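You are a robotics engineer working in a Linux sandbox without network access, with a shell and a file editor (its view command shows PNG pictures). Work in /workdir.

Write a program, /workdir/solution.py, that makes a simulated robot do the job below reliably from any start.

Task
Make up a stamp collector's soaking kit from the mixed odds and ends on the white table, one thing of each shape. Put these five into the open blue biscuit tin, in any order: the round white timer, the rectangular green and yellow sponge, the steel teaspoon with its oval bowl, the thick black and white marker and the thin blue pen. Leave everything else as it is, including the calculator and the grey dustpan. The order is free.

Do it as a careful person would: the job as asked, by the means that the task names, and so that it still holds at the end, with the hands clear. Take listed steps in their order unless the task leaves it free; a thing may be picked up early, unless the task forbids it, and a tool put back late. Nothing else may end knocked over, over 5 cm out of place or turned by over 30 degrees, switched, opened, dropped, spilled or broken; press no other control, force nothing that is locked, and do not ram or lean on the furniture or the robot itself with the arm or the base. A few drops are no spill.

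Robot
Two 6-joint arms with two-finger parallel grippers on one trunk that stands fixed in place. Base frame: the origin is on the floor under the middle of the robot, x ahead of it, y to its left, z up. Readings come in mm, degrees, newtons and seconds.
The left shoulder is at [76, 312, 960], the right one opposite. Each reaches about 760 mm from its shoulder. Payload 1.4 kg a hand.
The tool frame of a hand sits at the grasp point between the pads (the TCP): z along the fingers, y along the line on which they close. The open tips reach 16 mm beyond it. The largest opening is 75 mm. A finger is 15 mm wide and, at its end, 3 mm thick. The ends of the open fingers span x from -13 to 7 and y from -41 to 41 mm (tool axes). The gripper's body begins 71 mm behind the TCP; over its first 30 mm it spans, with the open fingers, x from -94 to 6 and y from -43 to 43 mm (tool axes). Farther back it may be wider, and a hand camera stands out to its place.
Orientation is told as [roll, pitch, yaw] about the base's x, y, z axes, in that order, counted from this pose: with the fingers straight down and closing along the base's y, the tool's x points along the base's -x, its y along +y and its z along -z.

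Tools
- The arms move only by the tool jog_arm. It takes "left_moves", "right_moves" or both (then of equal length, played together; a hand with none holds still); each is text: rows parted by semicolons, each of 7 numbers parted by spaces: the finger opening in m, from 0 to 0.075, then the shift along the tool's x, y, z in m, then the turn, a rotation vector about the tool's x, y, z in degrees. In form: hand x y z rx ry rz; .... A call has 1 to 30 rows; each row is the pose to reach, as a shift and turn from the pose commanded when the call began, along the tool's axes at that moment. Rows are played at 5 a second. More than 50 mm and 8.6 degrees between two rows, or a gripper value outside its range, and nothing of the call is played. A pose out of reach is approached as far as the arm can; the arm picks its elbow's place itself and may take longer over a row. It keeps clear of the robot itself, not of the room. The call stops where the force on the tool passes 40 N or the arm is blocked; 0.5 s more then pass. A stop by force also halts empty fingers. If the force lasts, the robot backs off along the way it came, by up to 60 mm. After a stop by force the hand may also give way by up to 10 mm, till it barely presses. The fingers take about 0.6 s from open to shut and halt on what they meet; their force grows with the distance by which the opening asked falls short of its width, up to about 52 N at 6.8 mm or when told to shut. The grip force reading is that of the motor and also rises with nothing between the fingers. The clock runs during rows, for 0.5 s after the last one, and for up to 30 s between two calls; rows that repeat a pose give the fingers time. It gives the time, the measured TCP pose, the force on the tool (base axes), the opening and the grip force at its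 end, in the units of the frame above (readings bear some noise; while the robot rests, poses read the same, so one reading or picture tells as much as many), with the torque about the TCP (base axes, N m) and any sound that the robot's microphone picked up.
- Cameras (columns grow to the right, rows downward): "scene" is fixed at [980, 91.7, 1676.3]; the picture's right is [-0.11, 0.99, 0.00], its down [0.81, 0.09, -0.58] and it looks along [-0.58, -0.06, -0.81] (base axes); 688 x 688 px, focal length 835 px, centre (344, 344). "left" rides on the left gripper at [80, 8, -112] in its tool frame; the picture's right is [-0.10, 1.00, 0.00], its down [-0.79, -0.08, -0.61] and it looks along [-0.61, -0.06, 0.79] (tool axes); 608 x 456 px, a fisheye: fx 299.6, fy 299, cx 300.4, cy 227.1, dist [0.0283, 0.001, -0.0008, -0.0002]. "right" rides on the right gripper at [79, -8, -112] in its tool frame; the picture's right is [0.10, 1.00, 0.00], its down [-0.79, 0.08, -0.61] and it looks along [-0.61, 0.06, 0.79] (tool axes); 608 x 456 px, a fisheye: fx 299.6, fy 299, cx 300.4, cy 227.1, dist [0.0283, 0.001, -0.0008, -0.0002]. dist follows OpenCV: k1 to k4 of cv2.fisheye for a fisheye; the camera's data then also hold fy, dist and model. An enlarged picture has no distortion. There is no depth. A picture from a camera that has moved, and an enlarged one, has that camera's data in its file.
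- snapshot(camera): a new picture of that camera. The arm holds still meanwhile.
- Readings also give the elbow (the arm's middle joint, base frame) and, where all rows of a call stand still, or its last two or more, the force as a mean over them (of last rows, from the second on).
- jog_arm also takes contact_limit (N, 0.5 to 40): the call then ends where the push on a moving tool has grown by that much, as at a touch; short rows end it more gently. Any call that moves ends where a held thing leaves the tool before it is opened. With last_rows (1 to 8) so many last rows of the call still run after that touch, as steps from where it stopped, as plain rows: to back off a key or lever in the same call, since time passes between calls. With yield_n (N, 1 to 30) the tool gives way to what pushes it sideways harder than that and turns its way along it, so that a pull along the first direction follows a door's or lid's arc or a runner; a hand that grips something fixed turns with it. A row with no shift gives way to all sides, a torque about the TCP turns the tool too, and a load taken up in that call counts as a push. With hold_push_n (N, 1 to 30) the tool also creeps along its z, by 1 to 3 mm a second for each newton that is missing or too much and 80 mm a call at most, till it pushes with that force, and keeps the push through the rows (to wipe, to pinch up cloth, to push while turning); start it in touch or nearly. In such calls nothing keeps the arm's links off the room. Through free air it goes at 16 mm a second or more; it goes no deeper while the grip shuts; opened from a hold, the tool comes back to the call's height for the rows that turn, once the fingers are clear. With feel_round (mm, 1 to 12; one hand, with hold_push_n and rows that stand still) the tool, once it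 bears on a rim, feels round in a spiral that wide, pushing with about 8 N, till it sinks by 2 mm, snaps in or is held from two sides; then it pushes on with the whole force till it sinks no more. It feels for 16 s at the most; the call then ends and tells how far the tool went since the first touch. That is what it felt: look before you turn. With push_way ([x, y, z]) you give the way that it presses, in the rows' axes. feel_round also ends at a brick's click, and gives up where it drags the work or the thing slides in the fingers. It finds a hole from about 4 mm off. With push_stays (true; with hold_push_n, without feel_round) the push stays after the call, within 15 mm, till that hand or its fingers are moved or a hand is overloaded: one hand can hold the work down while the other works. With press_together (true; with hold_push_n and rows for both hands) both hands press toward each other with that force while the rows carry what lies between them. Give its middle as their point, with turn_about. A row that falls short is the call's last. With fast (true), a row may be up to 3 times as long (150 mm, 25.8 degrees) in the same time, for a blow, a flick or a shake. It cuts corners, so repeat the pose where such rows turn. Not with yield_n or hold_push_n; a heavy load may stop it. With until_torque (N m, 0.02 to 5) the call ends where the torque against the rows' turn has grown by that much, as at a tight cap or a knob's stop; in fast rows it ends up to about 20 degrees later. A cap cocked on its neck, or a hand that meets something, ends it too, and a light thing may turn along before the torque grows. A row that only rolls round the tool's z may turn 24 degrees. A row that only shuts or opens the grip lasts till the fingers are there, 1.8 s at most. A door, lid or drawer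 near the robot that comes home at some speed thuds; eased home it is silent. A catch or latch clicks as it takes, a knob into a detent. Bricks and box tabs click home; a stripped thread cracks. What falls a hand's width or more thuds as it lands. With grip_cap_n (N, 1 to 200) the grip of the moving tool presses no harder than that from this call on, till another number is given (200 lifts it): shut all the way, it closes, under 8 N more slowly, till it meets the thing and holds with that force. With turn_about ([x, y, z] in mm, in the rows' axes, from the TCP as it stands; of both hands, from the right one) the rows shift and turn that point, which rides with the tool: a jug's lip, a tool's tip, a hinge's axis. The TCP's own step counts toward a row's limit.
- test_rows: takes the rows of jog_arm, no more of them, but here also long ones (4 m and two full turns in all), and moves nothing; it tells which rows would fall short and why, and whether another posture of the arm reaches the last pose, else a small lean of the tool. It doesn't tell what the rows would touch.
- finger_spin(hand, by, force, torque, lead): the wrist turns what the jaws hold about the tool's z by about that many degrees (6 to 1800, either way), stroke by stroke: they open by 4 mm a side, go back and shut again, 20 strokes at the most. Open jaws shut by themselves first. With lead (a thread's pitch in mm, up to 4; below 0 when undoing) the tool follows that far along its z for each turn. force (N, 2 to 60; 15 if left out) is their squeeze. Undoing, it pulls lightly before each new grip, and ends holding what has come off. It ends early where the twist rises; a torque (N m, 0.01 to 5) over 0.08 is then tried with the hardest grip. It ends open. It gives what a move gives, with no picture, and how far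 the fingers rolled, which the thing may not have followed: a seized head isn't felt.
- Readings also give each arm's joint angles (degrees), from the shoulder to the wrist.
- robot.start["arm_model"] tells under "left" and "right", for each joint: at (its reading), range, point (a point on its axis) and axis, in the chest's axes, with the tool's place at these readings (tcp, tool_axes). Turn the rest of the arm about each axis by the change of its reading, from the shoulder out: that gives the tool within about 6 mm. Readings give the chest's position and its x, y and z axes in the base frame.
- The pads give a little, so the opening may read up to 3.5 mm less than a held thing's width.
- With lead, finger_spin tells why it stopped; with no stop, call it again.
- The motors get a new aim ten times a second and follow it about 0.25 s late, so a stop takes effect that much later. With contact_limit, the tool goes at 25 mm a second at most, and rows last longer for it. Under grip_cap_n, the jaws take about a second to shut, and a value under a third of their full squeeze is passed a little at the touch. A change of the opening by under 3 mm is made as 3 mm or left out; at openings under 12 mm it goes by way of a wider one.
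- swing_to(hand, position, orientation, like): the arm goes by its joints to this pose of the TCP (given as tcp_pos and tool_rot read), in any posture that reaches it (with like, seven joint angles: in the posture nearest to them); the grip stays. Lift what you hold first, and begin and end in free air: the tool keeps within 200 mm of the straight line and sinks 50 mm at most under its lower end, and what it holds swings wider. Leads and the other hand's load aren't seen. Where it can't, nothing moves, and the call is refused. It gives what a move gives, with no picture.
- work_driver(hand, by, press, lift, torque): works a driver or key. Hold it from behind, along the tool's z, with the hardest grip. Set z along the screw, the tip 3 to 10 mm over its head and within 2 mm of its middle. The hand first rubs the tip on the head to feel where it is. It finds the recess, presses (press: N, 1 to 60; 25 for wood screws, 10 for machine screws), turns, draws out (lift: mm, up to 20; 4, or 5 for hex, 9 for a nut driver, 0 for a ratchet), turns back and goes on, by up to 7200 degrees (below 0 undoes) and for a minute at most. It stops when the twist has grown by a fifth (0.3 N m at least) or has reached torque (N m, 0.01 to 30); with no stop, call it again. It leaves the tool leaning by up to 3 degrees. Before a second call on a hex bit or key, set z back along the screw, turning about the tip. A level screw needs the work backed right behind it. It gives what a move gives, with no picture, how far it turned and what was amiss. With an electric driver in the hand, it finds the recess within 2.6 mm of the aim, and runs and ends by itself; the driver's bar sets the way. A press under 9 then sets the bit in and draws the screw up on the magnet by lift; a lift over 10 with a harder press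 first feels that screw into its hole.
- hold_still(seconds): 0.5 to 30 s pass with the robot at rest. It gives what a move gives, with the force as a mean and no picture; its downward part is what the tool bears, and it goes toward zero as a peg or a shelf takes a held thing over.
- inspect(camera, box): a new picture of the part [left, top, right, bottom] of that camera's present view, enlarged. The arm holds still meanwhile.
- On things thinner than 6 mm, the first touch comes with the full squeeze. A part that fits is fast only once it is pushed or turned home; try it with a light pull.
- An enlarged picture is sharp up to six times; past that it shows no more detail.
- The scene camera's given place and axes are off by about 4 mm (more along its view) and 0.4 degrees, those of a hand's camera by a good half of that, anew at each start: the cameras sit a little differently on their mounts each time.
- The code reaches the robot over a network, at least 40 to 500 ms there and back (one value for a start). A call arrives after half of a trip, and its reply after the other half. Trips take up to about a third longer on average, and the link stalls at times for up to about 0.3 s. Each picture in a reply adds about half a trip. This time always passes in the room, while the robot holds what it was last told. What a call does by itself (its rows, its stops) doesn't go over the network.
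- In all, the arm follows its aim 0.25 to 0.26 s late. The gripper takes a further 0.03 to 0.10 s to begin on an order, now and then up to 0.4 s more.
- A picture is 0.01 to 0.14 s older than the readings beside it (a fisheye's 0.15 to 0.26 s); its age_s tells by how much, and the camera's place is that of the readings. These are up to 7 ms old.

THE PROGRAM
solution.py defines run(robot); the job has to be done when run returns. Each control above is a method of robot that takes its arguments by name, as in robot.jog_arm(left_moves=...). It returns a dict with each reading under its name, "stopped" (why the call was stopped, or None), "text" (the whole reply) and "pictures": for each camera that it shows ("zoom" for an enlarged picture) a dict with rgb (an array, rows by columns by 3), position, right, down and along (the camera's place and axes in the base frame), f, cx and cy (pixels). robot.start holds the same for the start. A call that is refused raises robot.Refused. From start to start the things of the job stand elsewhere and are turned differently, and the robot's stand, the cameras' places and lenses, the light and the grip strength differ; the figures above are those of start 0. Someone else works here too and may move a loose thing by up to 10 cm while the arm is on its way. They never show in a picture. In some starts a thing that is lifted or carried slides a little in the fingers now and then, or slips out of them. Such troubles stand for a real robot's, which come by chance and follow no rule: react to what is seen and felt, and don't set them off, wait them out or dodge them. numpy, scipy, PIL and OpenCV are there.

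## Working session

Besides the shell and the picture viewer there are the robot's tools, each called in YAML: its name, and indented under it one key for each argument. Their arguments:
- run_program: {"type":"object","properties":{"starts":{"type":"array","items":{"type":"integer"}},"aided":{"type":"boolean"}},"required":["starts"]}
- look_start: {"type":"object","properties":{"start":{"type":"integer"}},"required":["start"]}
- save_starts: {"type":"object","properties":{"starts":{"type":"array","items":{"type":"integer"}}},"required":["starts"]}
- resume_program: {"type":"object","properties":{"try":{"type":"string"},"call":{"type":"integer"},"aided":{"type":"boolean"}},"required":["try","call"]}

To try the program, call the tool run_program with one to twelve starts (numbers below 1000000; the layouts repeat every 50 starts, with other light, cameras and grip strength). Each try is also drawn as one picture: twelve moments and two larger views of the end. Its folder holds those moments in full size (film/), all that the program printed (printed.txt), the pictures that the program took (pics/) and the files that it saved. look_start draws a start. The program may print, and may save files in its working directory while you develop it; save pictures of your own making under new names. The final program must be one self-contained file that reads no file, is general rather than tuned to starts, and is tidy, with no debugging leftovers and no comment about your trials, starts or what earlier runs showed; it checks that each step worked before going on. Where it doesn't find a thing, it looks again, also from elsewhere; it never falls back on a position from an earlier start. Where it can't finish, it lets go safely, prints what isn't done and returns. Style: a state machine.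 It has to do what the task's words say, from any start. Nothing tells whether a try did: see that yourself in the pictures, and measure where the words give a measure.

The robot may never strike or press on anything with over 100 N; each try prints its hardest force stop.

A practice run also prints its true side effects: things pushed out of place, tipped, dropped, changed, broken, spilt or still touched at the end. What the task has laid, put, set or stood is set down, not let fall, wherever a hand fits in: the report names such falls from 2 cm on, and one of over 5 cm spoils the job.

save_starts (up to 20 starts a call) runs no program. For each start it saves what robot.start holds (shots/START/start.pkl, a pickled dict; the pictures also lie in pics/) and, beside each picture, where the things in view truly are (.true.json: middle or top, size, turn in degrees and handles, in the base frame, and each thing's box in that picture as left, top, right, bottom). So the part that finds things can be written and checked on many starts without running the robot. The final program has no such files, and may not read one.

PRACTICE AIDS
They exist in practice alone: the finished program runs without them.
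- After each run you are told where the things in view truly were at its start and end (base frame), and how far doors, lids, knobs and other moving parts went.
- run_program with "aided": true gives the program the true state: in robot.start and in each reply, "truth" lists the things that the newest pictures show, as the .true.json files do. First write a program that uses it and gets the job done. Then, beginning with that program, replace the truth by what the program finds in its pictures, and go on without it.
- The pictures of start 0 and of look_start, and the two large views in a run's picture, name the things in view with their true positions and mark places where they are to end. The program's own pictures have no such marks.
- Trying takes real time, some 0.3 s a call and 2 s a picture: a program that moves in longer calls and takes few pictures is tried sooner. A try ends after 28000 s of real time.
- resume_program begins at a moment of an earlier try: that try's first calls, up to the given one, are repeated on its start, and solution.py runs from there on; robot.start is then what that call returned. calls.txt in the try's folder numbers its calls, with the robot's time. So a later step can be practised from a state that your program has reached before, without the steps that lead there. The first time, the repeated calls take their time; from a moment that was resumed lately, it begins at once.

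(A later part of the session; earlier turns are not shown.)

```bash
cd /workdir; python3 - <<'E'
import json
for s in [6,11,15,18,24,29,17,21,25,28]:
    for c in ['left','right','scene']:
        for t in json.load(open(f'shots/{s}/pics/000_{c}.true.json'))['things']:
            if t['name'] in('dustpan','funnel'): print(s,c,t)
E
python3 -c "
from PIL import Image
im=Image.new('RGB',(1376,1376))
for i,s in enumerate([14,18,20,29]):
    im.paste(Image.open(f'shots/{s}/pics/000_scene.png'),(688*(i%2),688*(i//2)))
im.save(f'pics/m.png')
"
```

```text
6 left {'name': 'dustpan', 'centre': [615.0, 120.0, 782.0], 'size': [343.0, 245.0, 64.0], 'yaw': 180.0, 'tilt': 0, 'foot_top_z': [750.0, 814.0], 'handles': [[733.0, 120.0, 799.0]], 'box': [129, 185, 281, 302]}
6 right {'name': 'dustpan', 'centre': [615.0, 120.0, 782.0], 'size': [343.0, 245.0, 64.0], 'yaw': 180.0, 'tilt': 0, 'foot_top_z': [750.0, 814.0], 'handles': [[733.0, 120.0, 799.0]], 'box': [323, 212, 472, 351]}
6 scene {'name': 'dustpan', 'centre': [615.0, 120.0, 782.0], 'size': [343.0, 245.0, 64.0], 'yaw': 180.0, 'tilt': 0, 'foot_top_z': [750.0, 814.0], 'handles': [[733.0, 120.0, 799.0]], 'box': [404, 289, 688, 436]}
11 left {'name': 'dustpan', 'centre': [578.0, 120.0, 782.0], 'size': [343.0, 245.0, 64.0], 'yaw': 180.0, 'tilt': 0, 'foot_top_z': [750.0, 814.0], 'handles': [[696.0, 120.0, 799.0]], 'box': [129, 169, 291, 341]}
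11 right {'name': 'dustpan', 'centre': [578.0, 120.0, 782.0], 'size': [343.0, 245.0, 64.0], 'yaw': 180.0, 'tilt': 0, 'foot_top_z': [750.0, 814.0], 'handles': [[696.0, 120.0, 799.0]], 'box': [364, 183, 514, 305]}
11 scene {'name': 'dustpan', 'centre': [578.0, 120.0, 782.0], 'size': [343.0, 245.0, 64.0], 'yaw': 180.0, 'tilt': 0, 'foot_top_z': [750.0, 814.0], 'handles': [[696.0, 120.0, 799.0]], 'box': [368, 203, 572, 331]}
15 left {'name': 'dustpan', 'centre': [590.0, 120.0, 782.0], 'size': [343.0, 245.0, 64.0], 'yaw': 180.0, 'tilt': 0, 'foot_top_z': [750.0, 814.0], 'handles': [[708.0, 120.0, 799.0]], 'box': [134, 183, 303, 352]}
15 right {'name': 'dustpan', 'centre': [590.0, 120.0, 782.0], 'size': [343.0, 245.0, 64.0], 'yaw': 180.0, 'tilt': 0, 'foot_top_z': [750.0, 814.0], 'handles': [[708.0, 120.0, 799.0]], 'box': [409, 165, 544, 296]}
15 scene {'name': 'dustpan', 'centre': [590.0, 120.0, 782.0], 'size': [343.0, 245.0, 64.0], 'yaw': 180.0, 'tilt': 0, 'foot_top_z': [750.0, 814.0], 'handles': [[708.0, 120.0, 799.0]], 'box': [336, 428, 551, 683]}
18 left {'name': 'dustpan', 'centre': [532.0, 120.0, 782.0], 'size': [343.0, 245.0, 64.0], 'yaw': 180.0, 'tilt': 0, 'foot_top_z': [750.0, 814.0], 'handles': [[650.0, 120.0, 799.0]], 'box': [46, 165, 189, 301]}
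18 right {'name': 'dustpan', 'centre': [532.0, 120.0, 782.0], 'size': [343.0, 245.0, 64.0], 'yaw': 180.0, 'tilt': 0, 'foot_top_z': [750.0, 814.0], 'handles': [[650.0, 120.0, 799.0]], 'box': [360, 176, 522, 311]}
18 scene {'name': 'dustpan', 'centre': [532.0, 120.0, 782.0], 'size': [343.0, 245.0, 64.0], 'yaw': 180.0, 'tilt': 0, 'foot_top_z': [750.0, 814.0], 'handles': [[650.0, 120.0, 799.0]], 'box': [428, 331, 688, 471]}
24 left {'name': 'dustpan', 'centre': [618.0, 122.0, 782.0], 'size': [343.0, 245.0, 64.0], 'yaw': 180.0, 'tilt': 0, 'foot_top_z': [750.0, 814.0], 'handles': [[736.0, 122.0, 799.0]], 'box': [143, 190, 297, 345]}
24 right {'name': 'dustpan', 'centre': [618.0, 122.0, 782.0], 'size': [343.0, 245.0, 64.0], 'yaw': 180.0, 'tilt': 0, 'foot_top_z': [750.0, 814.0], 'handles': [[736.0, 122.0, 799.0]], 'box': [400, 213, 521, 324]}
24 scene {'name': 'dustpan', 'centre': [618.0, 122.0, 782.0], 'size': [343.0, 245.0, 64.0], 'yaw': 180.0, 'tilt': 0, 'foot_top_z': [750.0, 814.0], 'handles': [[736.0, 122.0, 799.0]], 'box': [398, 397, 638, 611]}
29 left {'name': 'dustpan', 'centre': [636.0, 120.0, 782.0], 'size': [343.0, 245.0, 64.0], 'yaw': 180.0, 'tilt': 0, 'foot_top_z': [750.0, 814.0], 'handles': [[754.0, 120.0, 799.0]], 'box': [134, 198, 285, 348]}
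29 right {'name': 'dustpan', 'centre': [636.0, 120.0, 782.0], 'size': [343.0, 245.0, 64.0], 'yaw': 180.0, 'tilt': 0, 'foot_top_z': [750.0, 814.0], 'handles': [[754.0, 120.0, 799.0]], 'box': [359, 213, 508, 322]}
29 scene {'name': 'dustpan', 'centre': [636.0, 120.0, 782.0], 'size': [343.0, 245.0, 64.0], 'yaw': 180.0, 'tilt': 0, 'foot_top_z': [750.0, 814.0], 'handles': [[754.0, 120.0, 799.0]], 'box': [250, 428, 498, 651]}
17 left {'name': 'funnel', 'centre': [677.0, -320.0, 856.0], 'size': [121.0, 87.0, 72.0], 'yaw': -90.0, 'tilt': 0, 'foot_top_z': [819.0, 892.0], 'box': [27, 348, 63, 381]}
17 right {'name': 'funnel', 'centre': [677.0, -320.0, 856.0], 'size': [121.0, 87.0, 72.0], 'yaw': -90.0, 'tilt': 0, 'foot_top_z': [819.0, 892.0]}
17 scene {'name': 'funnel', 'centre': [677.0, -320.0, 856.0], 'size': [121.0, 87.0, 72.0], 'yaw': -90.0, 'tilt': 0, 'foot_top_z': [819.0, 892.0], 'box': [16, 382, 118, 451]}
21 left {'name': 'funnel', 'centre': [677.0, -320.0, 856.0], 'size': [121.0, 87.0, 72.0], 'yaw': -90.0, 'tilt': 0, 'foot_top_z': [819.0, 892.0], 'box': [21, 323, 56, 357]}
21 right {'name': 'funnel', 'centre': [677.0, -320.0, 856.0], 'size': [121.0, 87.0, 72.0], 'yaw': -90.0, 'tilt': 0, 'foot_top_z': [819.0, 892.0]}
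21 scene {'name': 'funnel', 'centre': [677.0, -320.0, 856.0], 'size': [121.0, 87.0, 72.0], 'yaw': -90.0, 'tilt': 0, 'foot_top_z': [819.0, 892.0], 'box': [151, 546, 282, 640]}
25 left {'name': 'funnel', 'centre': [677.0, -320.0, 856.0], 'size': [121.0, 87.0, 72.0], 'yaw': -90.0, 'tilt': 0, 'foot_top_z': [819.0, 892.0], 'box': [10, 329, 45, 361]}
25 right {'name': 'funnel', 'centre': [677.0, -320.0, 856.0], 'size': [121.0, 87.0, 72.0], 'yaw': -90.0, 'tilt': 0, 'foot_top_z': [819.0, 892.0]}
25 scene {'name': 'funnel', 'centre': [677.0, -320.0, 856.0], 'size': [121.0, 87.0, 72.0], 'yaw': -90.0, 'tilt': 0, 'foot_top_z': [819.0, 892.0], 'box': [402, 554, 487, 670]}
28 left {'name': 'funnel', 'centre': [677.0, -320.0, 856.0], 'size': [121.0, 87.0, 72.0], 'yaw': -90.0, 'tilt': 0, 'foot_top_z': [819.0, 892.0], 'box': [-8, 305, 26, 339]}
28 right {'name': 'funnel', 'centre': [677.0, -320.0, 856.0], 'size': [121.0, 87.0, 72.0], 'yaw': -90.0, 'tilt': 0, 'foot_top_z': [819.0, 892.0]}
28 scene {'name': 'funnel', 'centre': [677.0, -320.0, 856.0], 'size': [121.0, 87.0, 72.0], 'yaw': -90.0, 'tilt': 0, 'foot_top_z': [819.0, 892.0], 'box': [53, 200, 117, 263]}
```

View /workdir/pics/m.png

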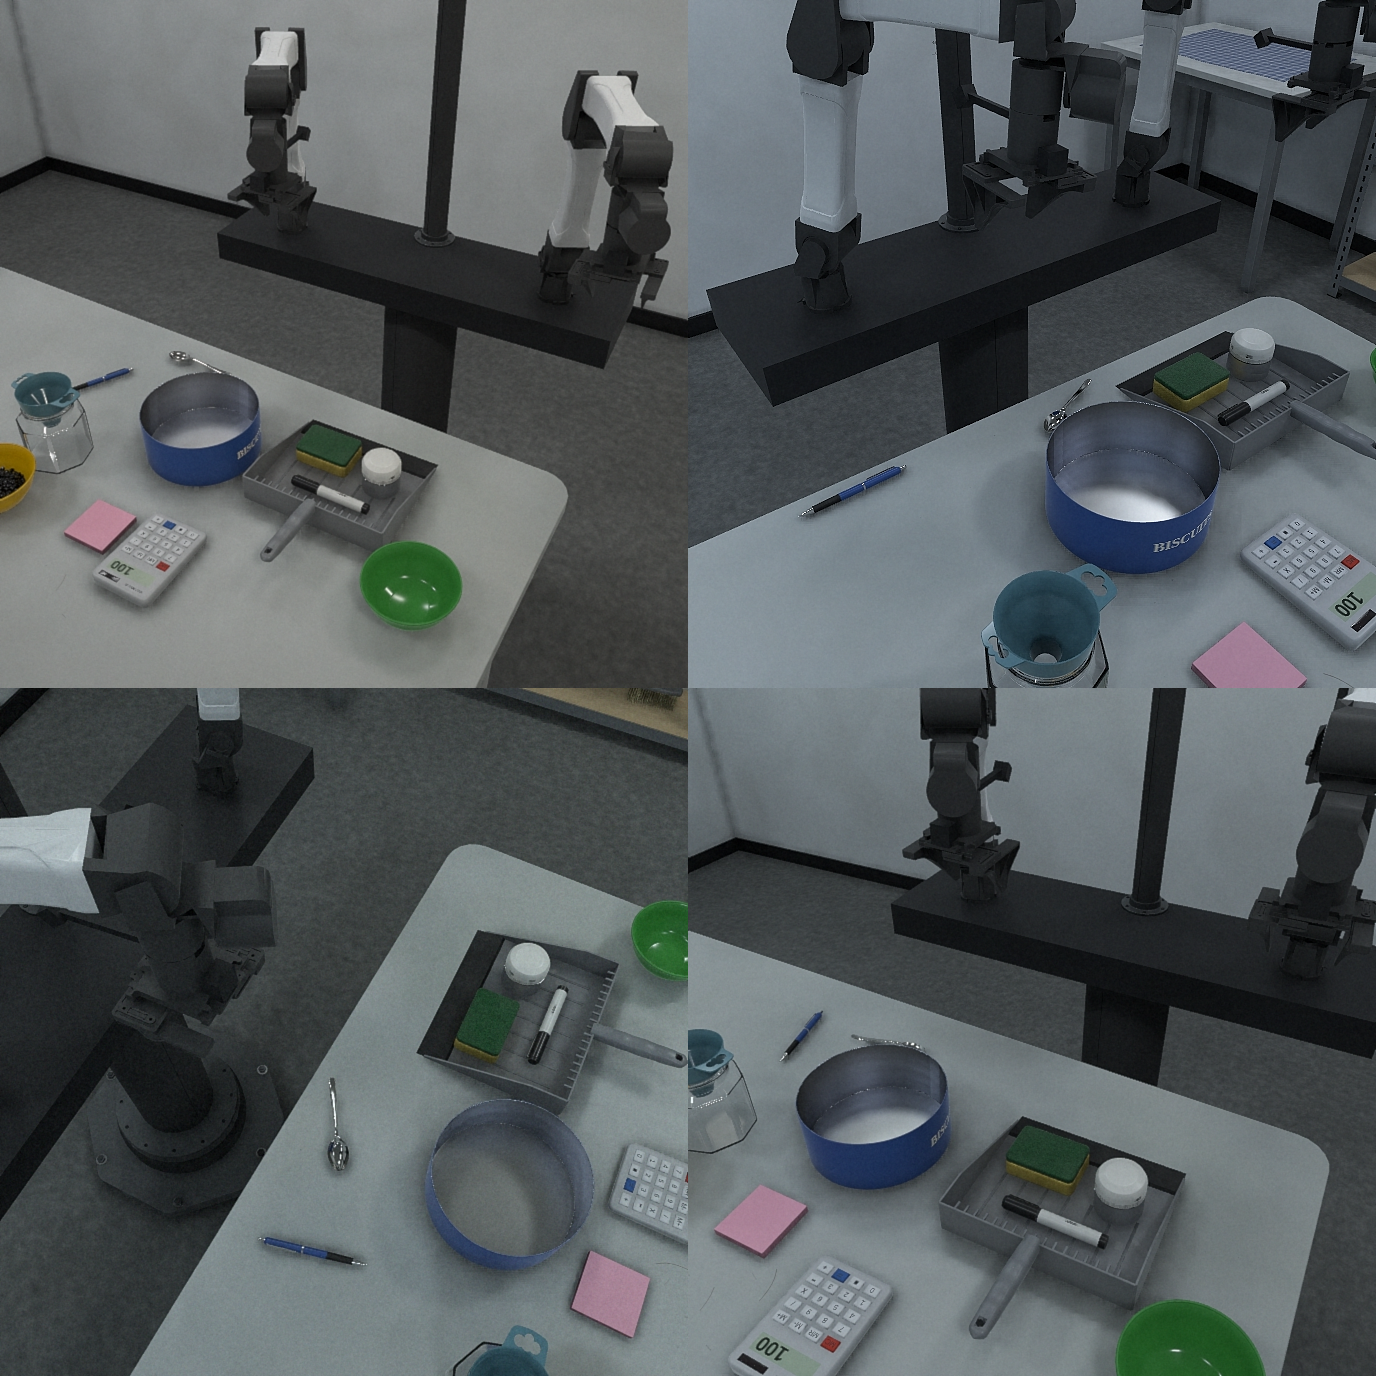

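```bash
cd /workdir; cat > solution.py <<'E'
import numpy as np, pickle, os, time
from scipy.spatial.transform import Rotation as Rot
R0=np.diag([-1.,1,-1])
def rot(rpy): return Rot.from_euler('xyz',rpy,degrees=True).as_matrix()@R0
def proj(c,p):
    d=np.array(p)-c['position']; z=d@c['along']
    return c['cx']+c['f']*(d@c['right'])/z, c['cy']+c['f']*(d@c['down'])/z, z
def run(robot):
    log=[('start',robot.start)]
    print(os.getcwd(), [m for m in dir(robot) if not m.startswith('_')])
    sc=robot.start['pictures']['scene']
    def rec(n,r):
        log.append((n,r)); print('==',n,list(r.get('pictures',{}).keys())); print(r['text']); return r
    def zoom(p,half):
        u,v,z=proj(sc,p); h=half*sc['f']/z
        b=[int(max(0,u-h)),int(max(0,v-h)),int(min(688,u+h)),int(min(688,v+h))]
        r=robot.inspect(camera='scene',box=b); log.append(('zoom',r)); 
        print({k:(v if k!='rgb' else v.shape) for k,v in r['pictures']['zoom'].items()})
    T={t['name']:t for t in robot.start['truth'] if 'centre' in t}
    zoom(T['kitchen timer']['centre'],70)
    zoom(T['teaspoon']['centre'],85)
    zoom(T['pen']['centre'],85)
    for i,(p,o) in enumerate([([470,-380,860],[0,0,0]),([470,-380,860],[0,0,90]),([470,-380,860],[0,0,-90])]):
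        try:
            r=rec('swing',robot.swing_to(hand='right',position=p,orientation=o))
        except robot.Refused as e:
            print('refused',e); continue
        zoom(np.array(p)+[0,0,80],160)
        if i==1:
            r=rec('jog',robot.jog_arm(right_moves='0.012 0 0 0 0 0 0;0.012 0 0 0 0 0 0;0.012 0 0 0 0 0 0'))
            zoom(np.array(p)+[0,0,80],160)
            r=rec('jog',robot.jog_arm(right_moves='0.075 0 0 0 0 0 0'))
    r=rec('swing',robot.swing_to(hand='right',position=[470,-380,820],orientation=[0,0,0]))
    r=rec('snap',robot.snapshot(camera='right'))
    r=rec('insp',robot.inspect(camera='right',box=[150,60,450,360]))
    print({k:(v if k!='rgb' else v.shape) for k,v in r['pictures']['zoom'].items()})
    r=rec('test',robot.test_rows(right_moves='0.075 -0.05 0 0 0 0 0;0.075 -0.1 0 0 0 0 0;0.075 -0.15 0 0 0 0 0'))
    print(r.keys())
    r=rec('down',robot.jog_arm(right_moves=';'.join(f'0.03 0 0 {0.005*k} 0 0 0' for k in range(1,16)),contact_limit=5))
    r=rec('hold',robot.hold_still(seconds=0.5))
    r=rec('up',robot.jog_arm(right_moves='0.03 0 0 -0.003 0 0 0'))
    r=rec('up',robot.jog_arm(right_moves='0.03 0 0 -0.003 0 0 0'))
    r=rec('up',robot.jog_arm(right_moves='0.03 0 0 -0.03 0 0 0'))
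    pickle.dump(log,open('log.pkl','wb'))
E
```

```text
(no output)
```

run_program:
  starts: [4]
  aided: true

```text
start 4: the program ran to its end; ended at 15 s after 21 calls; force stops 0; side effects: none; picture: runs/003_start4/film.png
truly, at the start (base frame, mm): kitchen timer middle [524.0, 180.0, 771.0], turned -90.0 degrees; biscuit tin top [571.0, -156.0, 754.0], turned 70.0 degrees; sponge middle [507.0, 75.0, 770.0]; marker pen middle [584.0, 120.0, 763.0], turned -90.0 degrees; teaspoon middle [395.0, -206.0, 757.0], turned 82.0 degrees; pen middle [391.0, -386.0, 755.0], turned -72.0 degrees; biscuit tin middle [571.0, -156.0, 792.0], turned 70.0 degrees; dial middle [524.0, 180.0, 802.0], turned to 0.0 degrees (shut 0.0, open 355.0)
truly, at the end (base frame, mm): kitchen timer middle [524.0, 180.0, 771.0], turned -90.0 degrees; sponge middle [507.0, 75.0, 770.0]; marker pen middle [584.0, 120.0, 763.0], turned -90.0 degrees; teaspoon middle [395.0, -206.0, 757.0], turned 82.0 degrees; pen middle [391.0, -386.0, 755.0], turned -72.0 degrees; funnel middle [677.0, -370.0, 856.0], turned -90.0 degrees; glass jar middle [677.0, -374.0, 806.0], turned -95.0 degrees; biscuit tin middle [571.0, -156.0, 792.0], turned 70.0 degrees; bowl middle [802.0, -385.0, 779.0], turned -90.0 degrees; sticky notes middle [770.0, -200.0, 755.0], turned -90.0 degrees; glass stopper middle [702.0, -663.0, 772.0], turned -90.0 degrees; dial middle [524.0, 180.0, 802.0], turned to 0.0 degrees (shut 0.0, open 355.0)
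truly, parts that move: dial turns from 0 (shut) to 355 (open) degrees: 0 at the start, 0 to 0 on the way, 0 at the end
nger_gap: 29.6
right_finger_force: 0.2
right_joint angles: [-10.2, 48.9, 0.0, 71.7, 59.9, 90.0, -9.9]
right_elbow: [275.1, -339.1, 1133.9]
chest position: [-0.0, -0.1, 960.0]
chest axes: [[1.0, 0.0, 0.0], [0.0, 1.0, 0.0], [0.0, 0.0, 1.0]]
== up []
time_s: 13.0
left_tcp_pos: [279.3, 437.8, 1022.2]
left_tool_rot: [0.7, 0.1, 0.2]
left_force: [-0.6, 0.1, -0.7]
left_wrist_torque: [0.0, -0.01, -0.04]
left_finger_gap: 75.1
left_finger_force: 0.2
left_joint angles: [-27.3, 6.0, 0.0, 88.7, 85.1, 90.7, -27.1]
left_elbow: [102.0, 322.0, 1222.9]
right_tcp_pos: [467.9, -380.5, 823.0]
right_tool_rot: [0.1, 0.5, -0.2]
right_force: [-5.6, 1.3, -2.2]
right_wrist_torque: [0.01, -0.01, 0.0]
right_finger_gap: 29.6
right_finger_force: 0.0
right_joint angles: [-10.1, 48.9, 0.0, 71.2, 60.4, 90.0, -9.9]
right_elbow: [275.2, -337.9, 1134.1]
right joints allow a turn about the tool's z of: [130.0, -110.0]
chest position: [-0.0, -0.1, 960.0]
chest axes: [[1.0, 0.0, 0.0], [0.0, 1.0, 0.0], [0.0, 0.0, 1.0]]
== up []
time_s: 13.8
left_tcp_pos: [279.3, 437.8, 1022.2]
left_tool_rot: [0.7, 0.1, 0.2]
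left_force: [0.4, 0.9, 0.2]
left_wrist_torque: [0.01, 0.01, 0.0]
left_finger_gap: 75.1
left_finger_force: 0.1
left_joint angles: [-27.3, 6.0, 0.0, 88.7, 85.1, 90.7, -27.1]
left_elbow: [102.0, 322.0, 1222.9]
right_tcp_pos: [467.3, -380.4, 824.0]
right_tool_rot: [0.1, 0.6, -0.2]
right_force: [-3.0, 0.0, -1.7]
right_wrist_torque: [-0.02, -0.03, -0.04]
right_finger_gap: 29.6
right_finger_force: 0.0
right_joint angles: [-10.1, 48.8, 0.0, 71.0, 60.8, 90.0, -9.9]
right_elbow: [275.2, -337.9, 1134.1]
right joints allow a turn about the tool's z of: [130.0, -110.0]
chest position: [-0.0, -0.1, 960.0]
chest axes: [[1.0, 0.0, 0.0], [0.0, 1.0, 0.0], [0.0, 0.0, 1.0]]
== up []
time_s: 14.7
left_tcp_pos: [279.3, 437.7, 1022.2]
left_tool_rot: [0.7, 0.1, 0.2]
left_force: [-0.2, 0.4, 0.4]
left_wrist_torque: [0.0, -0.01, 0.02]
left_finger_gap: 75.1
left_finger_force: 0.0
left_joint angles: [-27.3, 6.0, 0.0, 88.7, 85.1, 90.7, -27.1]
left_elbow: [102.0, 322.0, 1222.9]
right_tcp_pos: [466.5, -380.5, 850.7]
right_tool_rot: [0.2, 1.2, -0.2]
right_force: [4.3, -1.4, -3.5]
right_wrist_torque: [0.03, -0.07, -0.03]
right_finger_gap: 29.6
right_finger_force: 0.1
right_joint angles: [-10.1, 47.6, 0.0, 67.1, 66.5, 90.0, -9.9]
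right_elbow: [272.1, -338.0, 1138.0]
right joints allow a turn about the tool's z of: [130.0, -110.0]
chest position: [-0.0, -0.1, 960.0]
chest axes: [[1.0, 0.0, 0.0], [0.0, 1.0, 0.0], [0.0, 0.0, 1.0]]
```

```bash
cd /workdir; ls runs/003_start4 runs/003_start4/pics; cat runs/003_start4/calls.txt | cut -c1-150; grep -v -E '^(left|chest|right_elbow|right_wrist)' runs/003_start4/printed.txt | cut -c1-400 | head -120
```

```text
runs/003_start4:
calls.txt
film
film.png
log.pkl
pics
printed.txt
solution.py

runs/003_start4/pics:
000_left.json
000_left.png
000_right.json
000_right.png
000_scene.json
000_scene.png
001_zoom.json
001_zoom.png
002_zoom.json
002_zoom.png
003_zoom.json
003_zoom.png
005_zoom.json
005_zoom.png
007_zoom.json
007_zoom.png
010_zoom.json
010_zoom.png
013_zoom.json
013_zoom.png
015_right.json
015_right.png
016_zoom.json
016_zoom.png
1 0.1 s inspect
2 0.2 s inspect
3 0.4 s inspect
4 1.7 s swing_to
5 1.7 s inspect
6 3.1 s swing_to
7 3.2 s inspect
8 5.0 s jog_arm
9 5.1 s inspect
10 6.4 s jog_arm
11 8.2 s swing_to
12 8.3 s inspect
13 9.7 s swing_to
14 9.8 s snapshot
15 9.9 s inspect
16 10.1 s test_rows
17 11.2 s jog_arm
18 12.3 s hold_still
19 13.0 s jog_arm
20 13.8 s jog_arm
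21 14.7 s jog_arm
/workdir/runs/003_start4 ['Refused', 'start']
{'position': array([ 565.6,  737.9, 1502.5]), 'right': array([-0.9751,  0.2217,  0.    ]), 'down': array([ 0.1349,  0.5931, -0.7938]), 'along': array([-0.176 , -0.774 , -0.6082]), 'f': 4341.2, 'cx': 752.6, 'cy': -854.2, 'age_s': 0.065, 'rgb': (688, 688, 3)}
{'position': array([ 565.6,  737.9, 1502.5]), 'right': array([-0.9751,  0.2217,  0.    ]), 'down': array([ 0.1349,  0.5931, -0.7938]), 'along': array([-0.176 , -0.774 , -0.6082]), 'f': 4900.3, 'cx': 521.2, 'cy': 310.1, 'age_s': 0.092, 'rgb': (688, 688, 3)}
{'position': array([ 565.6,  737.9, 1502.5]), 'right': array([-0.9751,  0.2217,  0.    ]), 'down': array([ 0.1349,  0.5931, -0.7938]), 'along': array([-0.176 , -0.774 , -0.6082]), 'f': 5481.7, 'cx': 664.7, 'cy': 740.5, 'age_s': 0.099, 'rgb': (688, 688, 3)}
== swing []
time_s: 1.7
right_tcp_pos: [470.3, -383.4, 860.9]
right_tool_rot: [-0.4, -0.4, -0.5]
right_force: [-7.1, 0.2, -2.2]
right_finger_gap: 75.1
right_finger_force: 0.1
right_joint angles: [-10.3, 46.3, 0.0, 66.7, 66.5, 90.3, -9.9]
{'position': array([ 565.6,  737.9, 1502.5]), 'right': array([-0.9751,  0.2217,  0.    ]), 'down': array([ 0.1349,  0.5931, -0.7938]), 'along': array([-0.176 , -0.774 , -0.6082]), 'f': 2629.4, 'cx': 676.8, 'cy': 839.0, 'age_s': 0.072, 'rgb': (688, 688, 3)}
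== swing []
time_s: 3.1
right_tcp_pos: [469.3, -382.7, 856.2]
right_tool_rot: [0.5, 0.0, 89.6]
right_force: [8.2, -0.5, -0.1]
right_finger_gap: 75.1
right_finger_force: 0.0
right_joint angles: [-5.4, 35.6, 0.0, 86.2, 58.7, 90.1, -95.0]
{'position': array([ 565.6,  737.9, 1502.5]), 'right': array([-0.9751,  0.2217,  0.    ]), 'down': array([ 0.1349,  0.5931, -0.7938]), 'along': array([-0.176 , -0.774 , -0.6082]), 'f': 2629.4, 'cx': 676.8, 'cy': 839.0, 'age_s': 0.115, 'rgb': (688, 688, 3)}
== jog []
time_s: 5.0
right_tcp_pos: [469.4, -381.4, 855.5]
right_tool_rot: [0.6, 0.0, 89.7]
right_force: [4.1, -0.4, -0.2]
right_mean force: [2.9, -0.96, -0.57]
right_finger_gap: 12.2
right_finger_force: 0.1
right_joint angles: [-5.2, 35.7, 0.0, 86.2, 58.7, 90.0, -94.9]
right joints allow a turn about the tool's z of: [220.0, -20.0]
{'position': array([ 565.6,  737.9, 1502.5]), 'right': array([-0.9751,  0.2217,  0.    ]), 'down': array([ 0.1349,  0.5931, -0.7938]), 'along': array([-0.176 , -0.774 , -0.6082]), 'f': 2629.4, 'cx': 676.8, 'cy': 839.0, 'age_s': 0.06, 'rgb': (688, 688, 3)}
== jog []
time_s: 6.4
right_tcp_pos: [469.5, -380.9, 855.7]
right_tool_rot: [0.6, 0.0, 89.8]
right_force: [3.8, -0.6, -0.8]
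right_mean force: [3.71, -1.05, -0.43]
right_finger_gap: 75.1
right_finger_force: 0.1
right_joint angles: [-5.1, 35.7, 0.0, 86.2, 58.7, 90.0, -94.9]
right joints allow a turn about the tool's z of: [220.0, -20.0]
== swing []
time_s: 8.2
right_tcp_pos: [469.6, -378.2, 862.4]
right_tool_rot: [0.4, -0.1, -89.6]
right_force: [-2.5, -0.1, 0.2]
right_finger_gap: 75.1
right_finger_force: 0.0
right_joint angles: [-16.6, 38.0, 0.0, 80.8, 60.8, 90.0, 73.0]
{'position': array([ 565.6,  737.9, 1502.5]), 'right': array([-0.9751,  0.2217,  0.    ]), 'down': array([ 0.1349,  0.5931, -0.7938]), 'along': array([-0.176 , -0.774 , -0.6082]), 'f': 2629.4, 'cx': 676.8, 'cy': 839.0, 'age_s': 0.097, 'rgb': (688, 688, 3)}
== swing []
time_s: 9.7
right_tcp_pos: [467.9, -381.7, 823.9]
right_tool_rot: [0.0, -0.1, -0.6]
right_force: [-5.8, 1.1, 1.6]
right_finger_gap: 75.1
right_finger_force: 0.0
right_joint angles: [-10.3, 48.3, 0.0, 72.0, 59.7, 90.0, -9.7]
== snap ['right']
taken
== insp ['zoom']
1.67 times; it has an f, cx and cy of its own
{'position': array([ 388.5, -388.1,  935.5]), 'right': array([-9.010e-02,  9.959e-01, -5.000e-04]), 'down': array([0.786 , 0.0715, 0.6141]), 'along': array([ 0.6116,  0.055 , -0.7892]), 'f': 500.1, 'cx': 304.8, 'cy': 344.3, 'age_s': 0.189, 'rgb': (608, 608, 3)}
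== test []
right hand would fall short: row 2, 3 (row 2: joint 4 at its end (1 is at the shoulder); short by 32.0 mm and 0.0 degrees; no clear posture reaches the last pose from here; it does with the tool turned by [0.0, -30.0, 0.0] degrees about the base axes)
dict_keys(['stopped', 'text', 'right hand would fall short', 'truth', 'pictures'])
== down []
time_s: 11.2
right_tcp_pos: [468.4, -381.0, 819.8]
right_tool_rot: [0.0, 0.0, -0.4]
right_force: [4.3, -2.1, -1.7]
right_finger_gap: 29.6
right_finger_force: 0.3
right_joint angles: [-10.2, 48.8, 0.0, 71.9, 59.3, 90.0, -9.8]
right joints allow a turn about the tool's z of: [130.0, -110.0]
stopped in row 2 (right hand): the force on the tool changed by as much as was asked; the commanded pose now lies on the row's line, as far along as the tool got
== hold []
time_s: 12.3
right_tcp_pos: [467.4, -380.8, 820.8]
right_tool_rot: [0.0, 0.4, -0.2]
right_force: [-3.2, 0.0, -0.7]
right_mean force: [-2.91, 0.24, -0.58]
right_finger_gap: 29.6
right_finger_force: 0.2
right_joint angles: [-10.2, 48.9, 0.0, 71.7, 59.9, 90.0, -9.9]
== up []
time_s: 13.0
right_tcp_pos: [467.9, -380.5, 823.0]
right_tool_rot: [0.1, 0.5, -0.2]
right_force: [-5.6, 1.3, -2.2]
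right_finger_gap: 29.6
right_finger_force: 0.0
right_joint angles: [-10.1, 48.9, 0.0, 71.2, 60.4, 90.0, -9.9]
right joints allow a turn about the tool's z of: [130.0, -110.0]
== up []
time_s: 13.8
right_tcp_pos: [467.3, -380.4, 824.0]
right_tool_rot: [0.1, 0.6, -0.2]
right_force: [-3.0, 0.0, -1.7]
right_finger_gap: 29.6
right_finger_force: 0.0
right_joint angles: [-10.1, 48.8, 0.0, 71.0, 60.8, 90.0, -9.9]
right joints allow a turn about the tool's z of: [130.0, -110.0]
== up []
time_s: 14.7
right_tcp_pos: [466.5, -380.5, 850.7]
right_tool_rot: [0.2, 1.2, -0.2]
right_force: [4.3, -1.4, -3.5]
right_finger_gap: 29.6
right_finger_force: 0.1
right_joint angles: [-10.1, 47.6, 0.0, 67.1, 66.5, 90.0, -9.9]
right joints allow a turn about the tool's z of: [130.0, -110.0]
```

```bash
cd /workdir; cat > mont.py <<'E'
import sys
from PIL import Image
def mont(files,out,cols=2,size=None):
    ims=[Image.open(f).convert('RGB') if isinstance(f,str) else Image.fromarray(f) for f in files]
    if size: ims=[i.resize((size,int(size*i.height/i.width))) for i in ims]
    w=max(i.width for i in ims);h=max(i.height for i in ims)
    rows=(len(ims)+cols-1)//cols
    M=Image.new('RGB',(w*cols,h*rows))
    for k,i in enumerate(ims): M.paste(i,(w*(k%cols),h*(k//cols)))
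    M.save(out)
if __name__=='__main__':
    mont(sys.argv[3:],'/workdir/pics/m.png',int(sys.argv[1]),int(sys.argv[2]) or None)
E
P=runs/003_start4/pics; python3 mont.py 2 0 $P/005_zoom.png $P/007_zoom.png $P/010_zoom.png $P/013_zoom.png; cp pics/m.png pics/m2.png; python3 mont.py 3 480 $P/001_zoom.png $P/002_zoom.png $P/003_zoom.png $P/015_right.png $P/016_zoom.png
```

```text
(no output)
```

View /workdir/pics/m2.png

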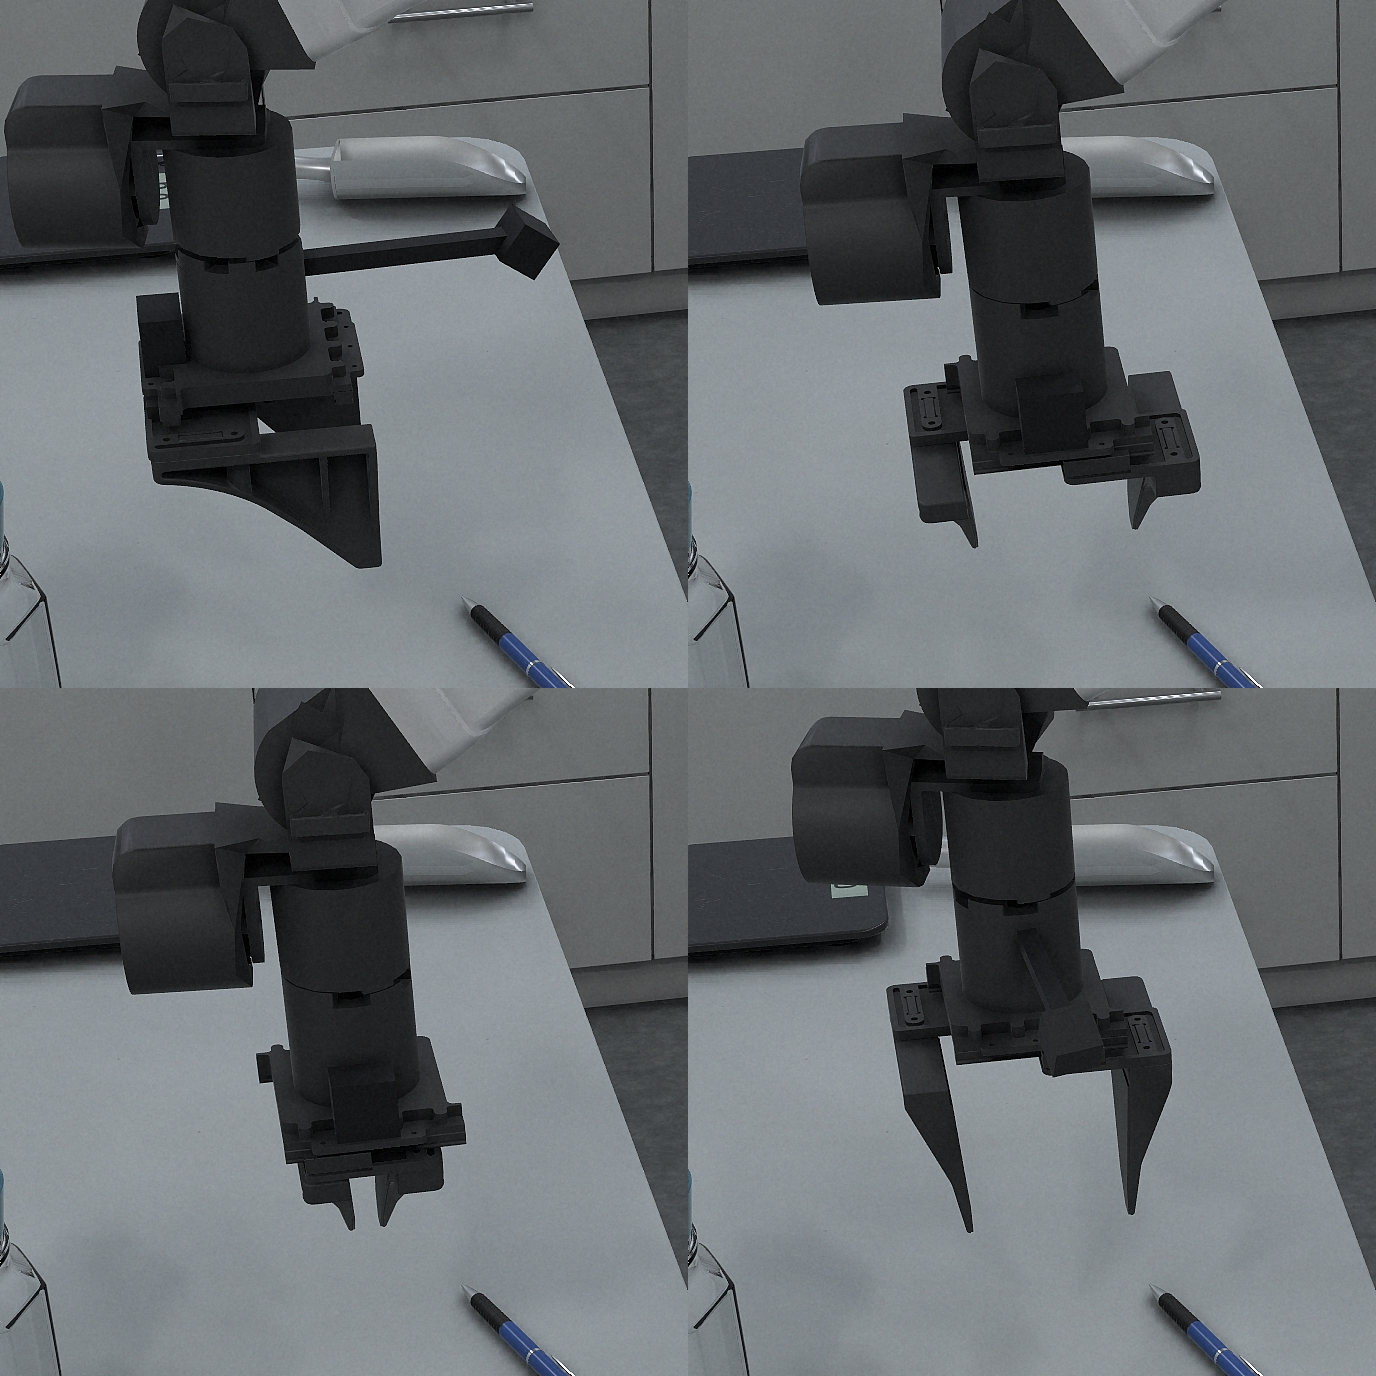

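View /workdir/pics/m.png

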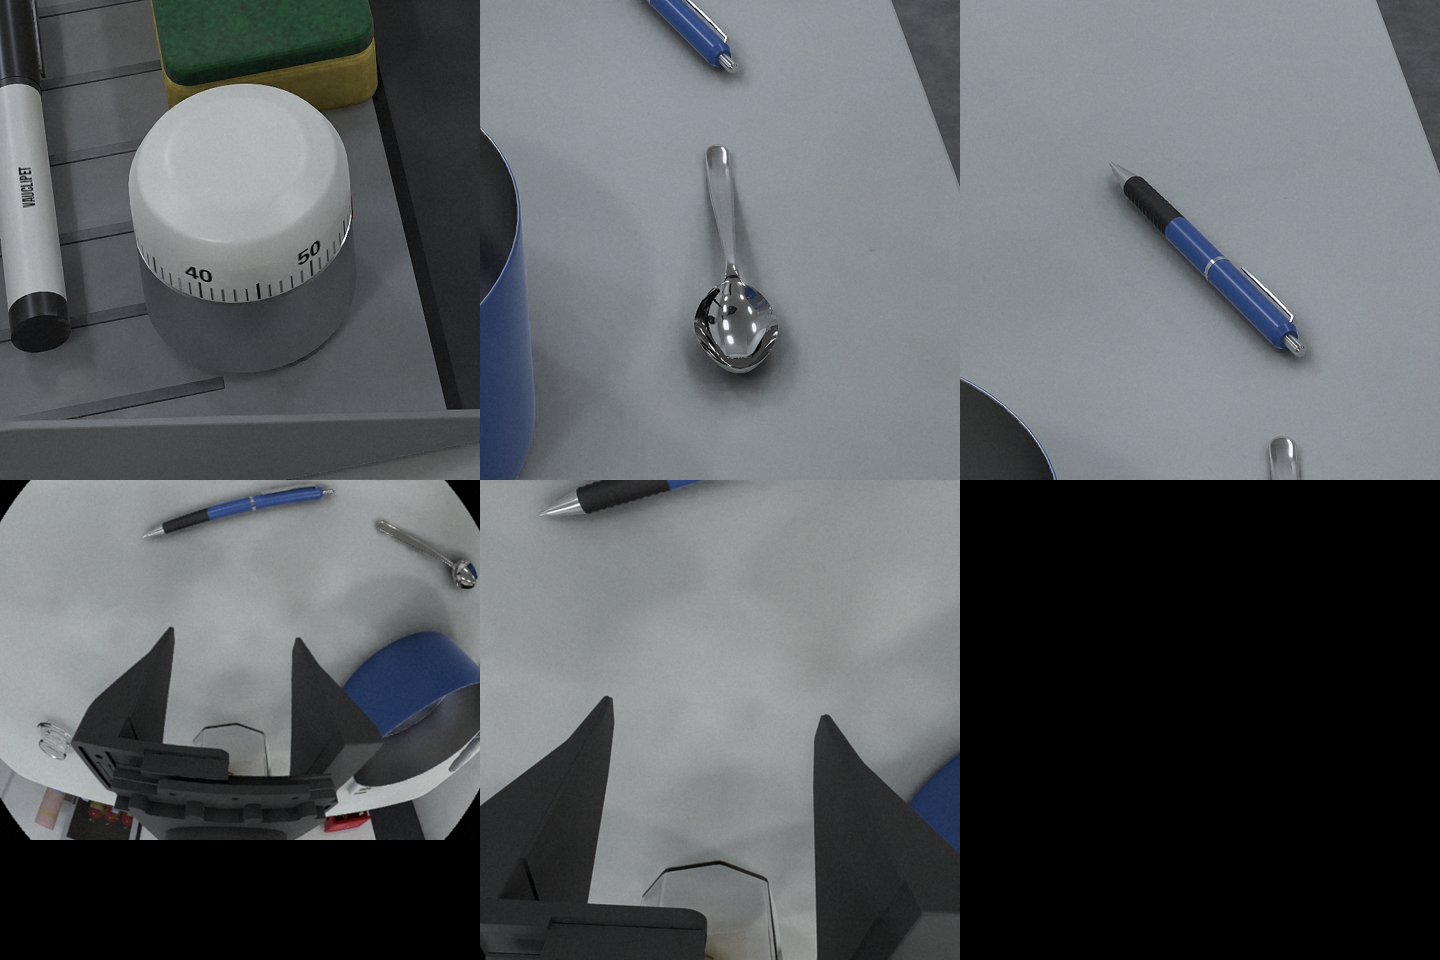

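```bash
cd /workdir; cat > dev0.py <<'E'
import numpy as np, pickle, os, time
from scipy.spatial.transform import Rotation as Rot
R0=np.diag([-1.,1,-1])
def rot(rpy): return Rot.from_euler('xyz',rpy,degrees=True).as_matrix()@R0
def rpy(R): return Rot.from_matrix(R@R0).as_euler('xyz',degrees=True)
AX={'left':np.array([60.,300]),'right':np.array([60.,-300])}
def orient(hand,p,tilt,roll,side=0):
    az=np.degrees(np.arctan2(p[1]-AX[hand][1],p[0]-AX[hand][0]))
    return (Rot.from_euler('z',az,degrees=True)*Rot.from_euler('y',-tilt,degrees=True)*Rot.from_euler('x',side,degrees=True)*Rot.from_euler('z',roll,degrees=True)).as_matrix()@R0
def proj(c,p):
    d=np.array(p)-c['position']; z=d@c['along']
    return c['cx']+c['f']*(d@c['right'])/z, c['cy']+c['f']*(d@c['down'])/z, z
class Arm:
    def __init__(s,robot,hand,log):
        s.r=robot;s.h=hand;s.log=log;s.gap=0.075
    def swing(s,p,R):
        r=s.r.swing_to(hand=s.h,position=[float(v) for v in p],orientation=[float(v) for v in rpy(R)]); s.p=np.array(p,float);s.R=R;s.last=r
        s.log.append(('swing',s.h,s.p.copy(),s.R.copy(),r)); return r
    def go(s,p,R=None,step=40,hold=0,**kw):
        p=np.array(p,float); R=s.R if R is None else R
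        d=s.R.T@(p-s.p); w=Rot.from_matrix(s.R.T@R).as_rotvec(degrees=True)
        n=int(max(1,np.ceil(np.linalg.norm(d)/step),np.ceil(np.linalg.norm(w)/8)))
        rows=[' '.join(f'{v:.5f}' for v in [s.gap,*(d*min(k,n)/n/1000),*(w*min(k,n)/n)]) for k in range(1,n+1+hold)]
        r=s.r.jog_arm(**{s.h+'_moves':';'.join(rows)},**kw); s.p=p;s.R=R;s.last=r
        s.log.append(('go',s.h,s.p.copy(),s.R.copy(),r)); 
        print(s.h,'cmd',np.round(p,1),'err',np.round(np.array(r[s.h+'_tcp_pos'])-p,1),np.round(Rot.from_matrix(rot(r[s.h+'_tool_rot'])@R.T).as_rotvec(degrees=True),1),r[s.h+'_force'],r['stopped'])
        return r
    def snap(s):
        r=s.r.snapshot(camera=s.h); s.log.append(('snap',s.h,s.last,r)); return r
E
cat > t1.py <<'E'
def run(robot):
    log=[('start',robot.start)]
    sc=robot.start['pictures']['scene']
    T={t['name']:t for t in robot.start['truth'] if 'centre' in t}
    R=Arm(robot,'right',log);L=Arm(robot,'left',log)
    def zoom(p,half):
        u,v,z=proj(sc,p); h=half*sc['f']/z
        b=[int(max(0,u-h)),int(max(0,v-h)),int(min(688,u+h)),int(min(688,v+h))]
        r=robot.inspect(camera='scene',box=b); log.append(('zoom',R.last,r))
    if abs(sc['position'][0]-566)<2:
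        p=np.array([450.,-400,860])
        d=p+[0,0,50]-sc['position']; d/=np.linalg.norm(d)
        y=-d; z=np.array([0,0,-1.]); z-=y*(z@y); z/=np.linalg.norm(z); M=np.c_[np.cross(y,z),y,z]
        for k in (0,90):
            MM=M@Rot.from_euler('z',k,degrees=True).as_matrix()
            R.swing(p,MM); zoom(p-80*MM[:,2]-20*MM[:,0],150)
        R.gap=0.0; R.go(p,hold=3); zoom(p-80*MM[:,2],150); R.gap=0.075
    rng=np.random.default_rng(1)
    for A,other in((R,L),(L,R)):
        tin=np.array(T['biscuit tin']['centre']); tim=np.array(T['kitchen timer']['centre'])
        if A is L: R.swing([300,-450,1000],orient('right',[300,-450],0,0))
        first=True
        for k in range(16):
            c=tin+[-100,-20,0] if A is R else tim+[-40,-100,0]
            p=c+rng.uniform(-60,60,3); p[2]=rng.uniform(890,940)
            r=np.linalg.norm(p[:2]-AX[A.h])
            tilt=max(0,(r-440)/4.0)+rng.uniform(0,15); roll=rng.choice([0,0,rng.uniform(-100,100)])
            M=orient(A.h,p,tilt,roll)
            if first: A.swing(p,M); first=False
            A.go(p,M); A.snap()
            if k%4==3:
                A.go(p+[0,0,30]); A.snap(); A.go(p); A.snap()
    pickle.dump(log,open('log.pkl','wb'))
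E
cat dev0.py t1.py > solution.py
```

```text
(no output)
```

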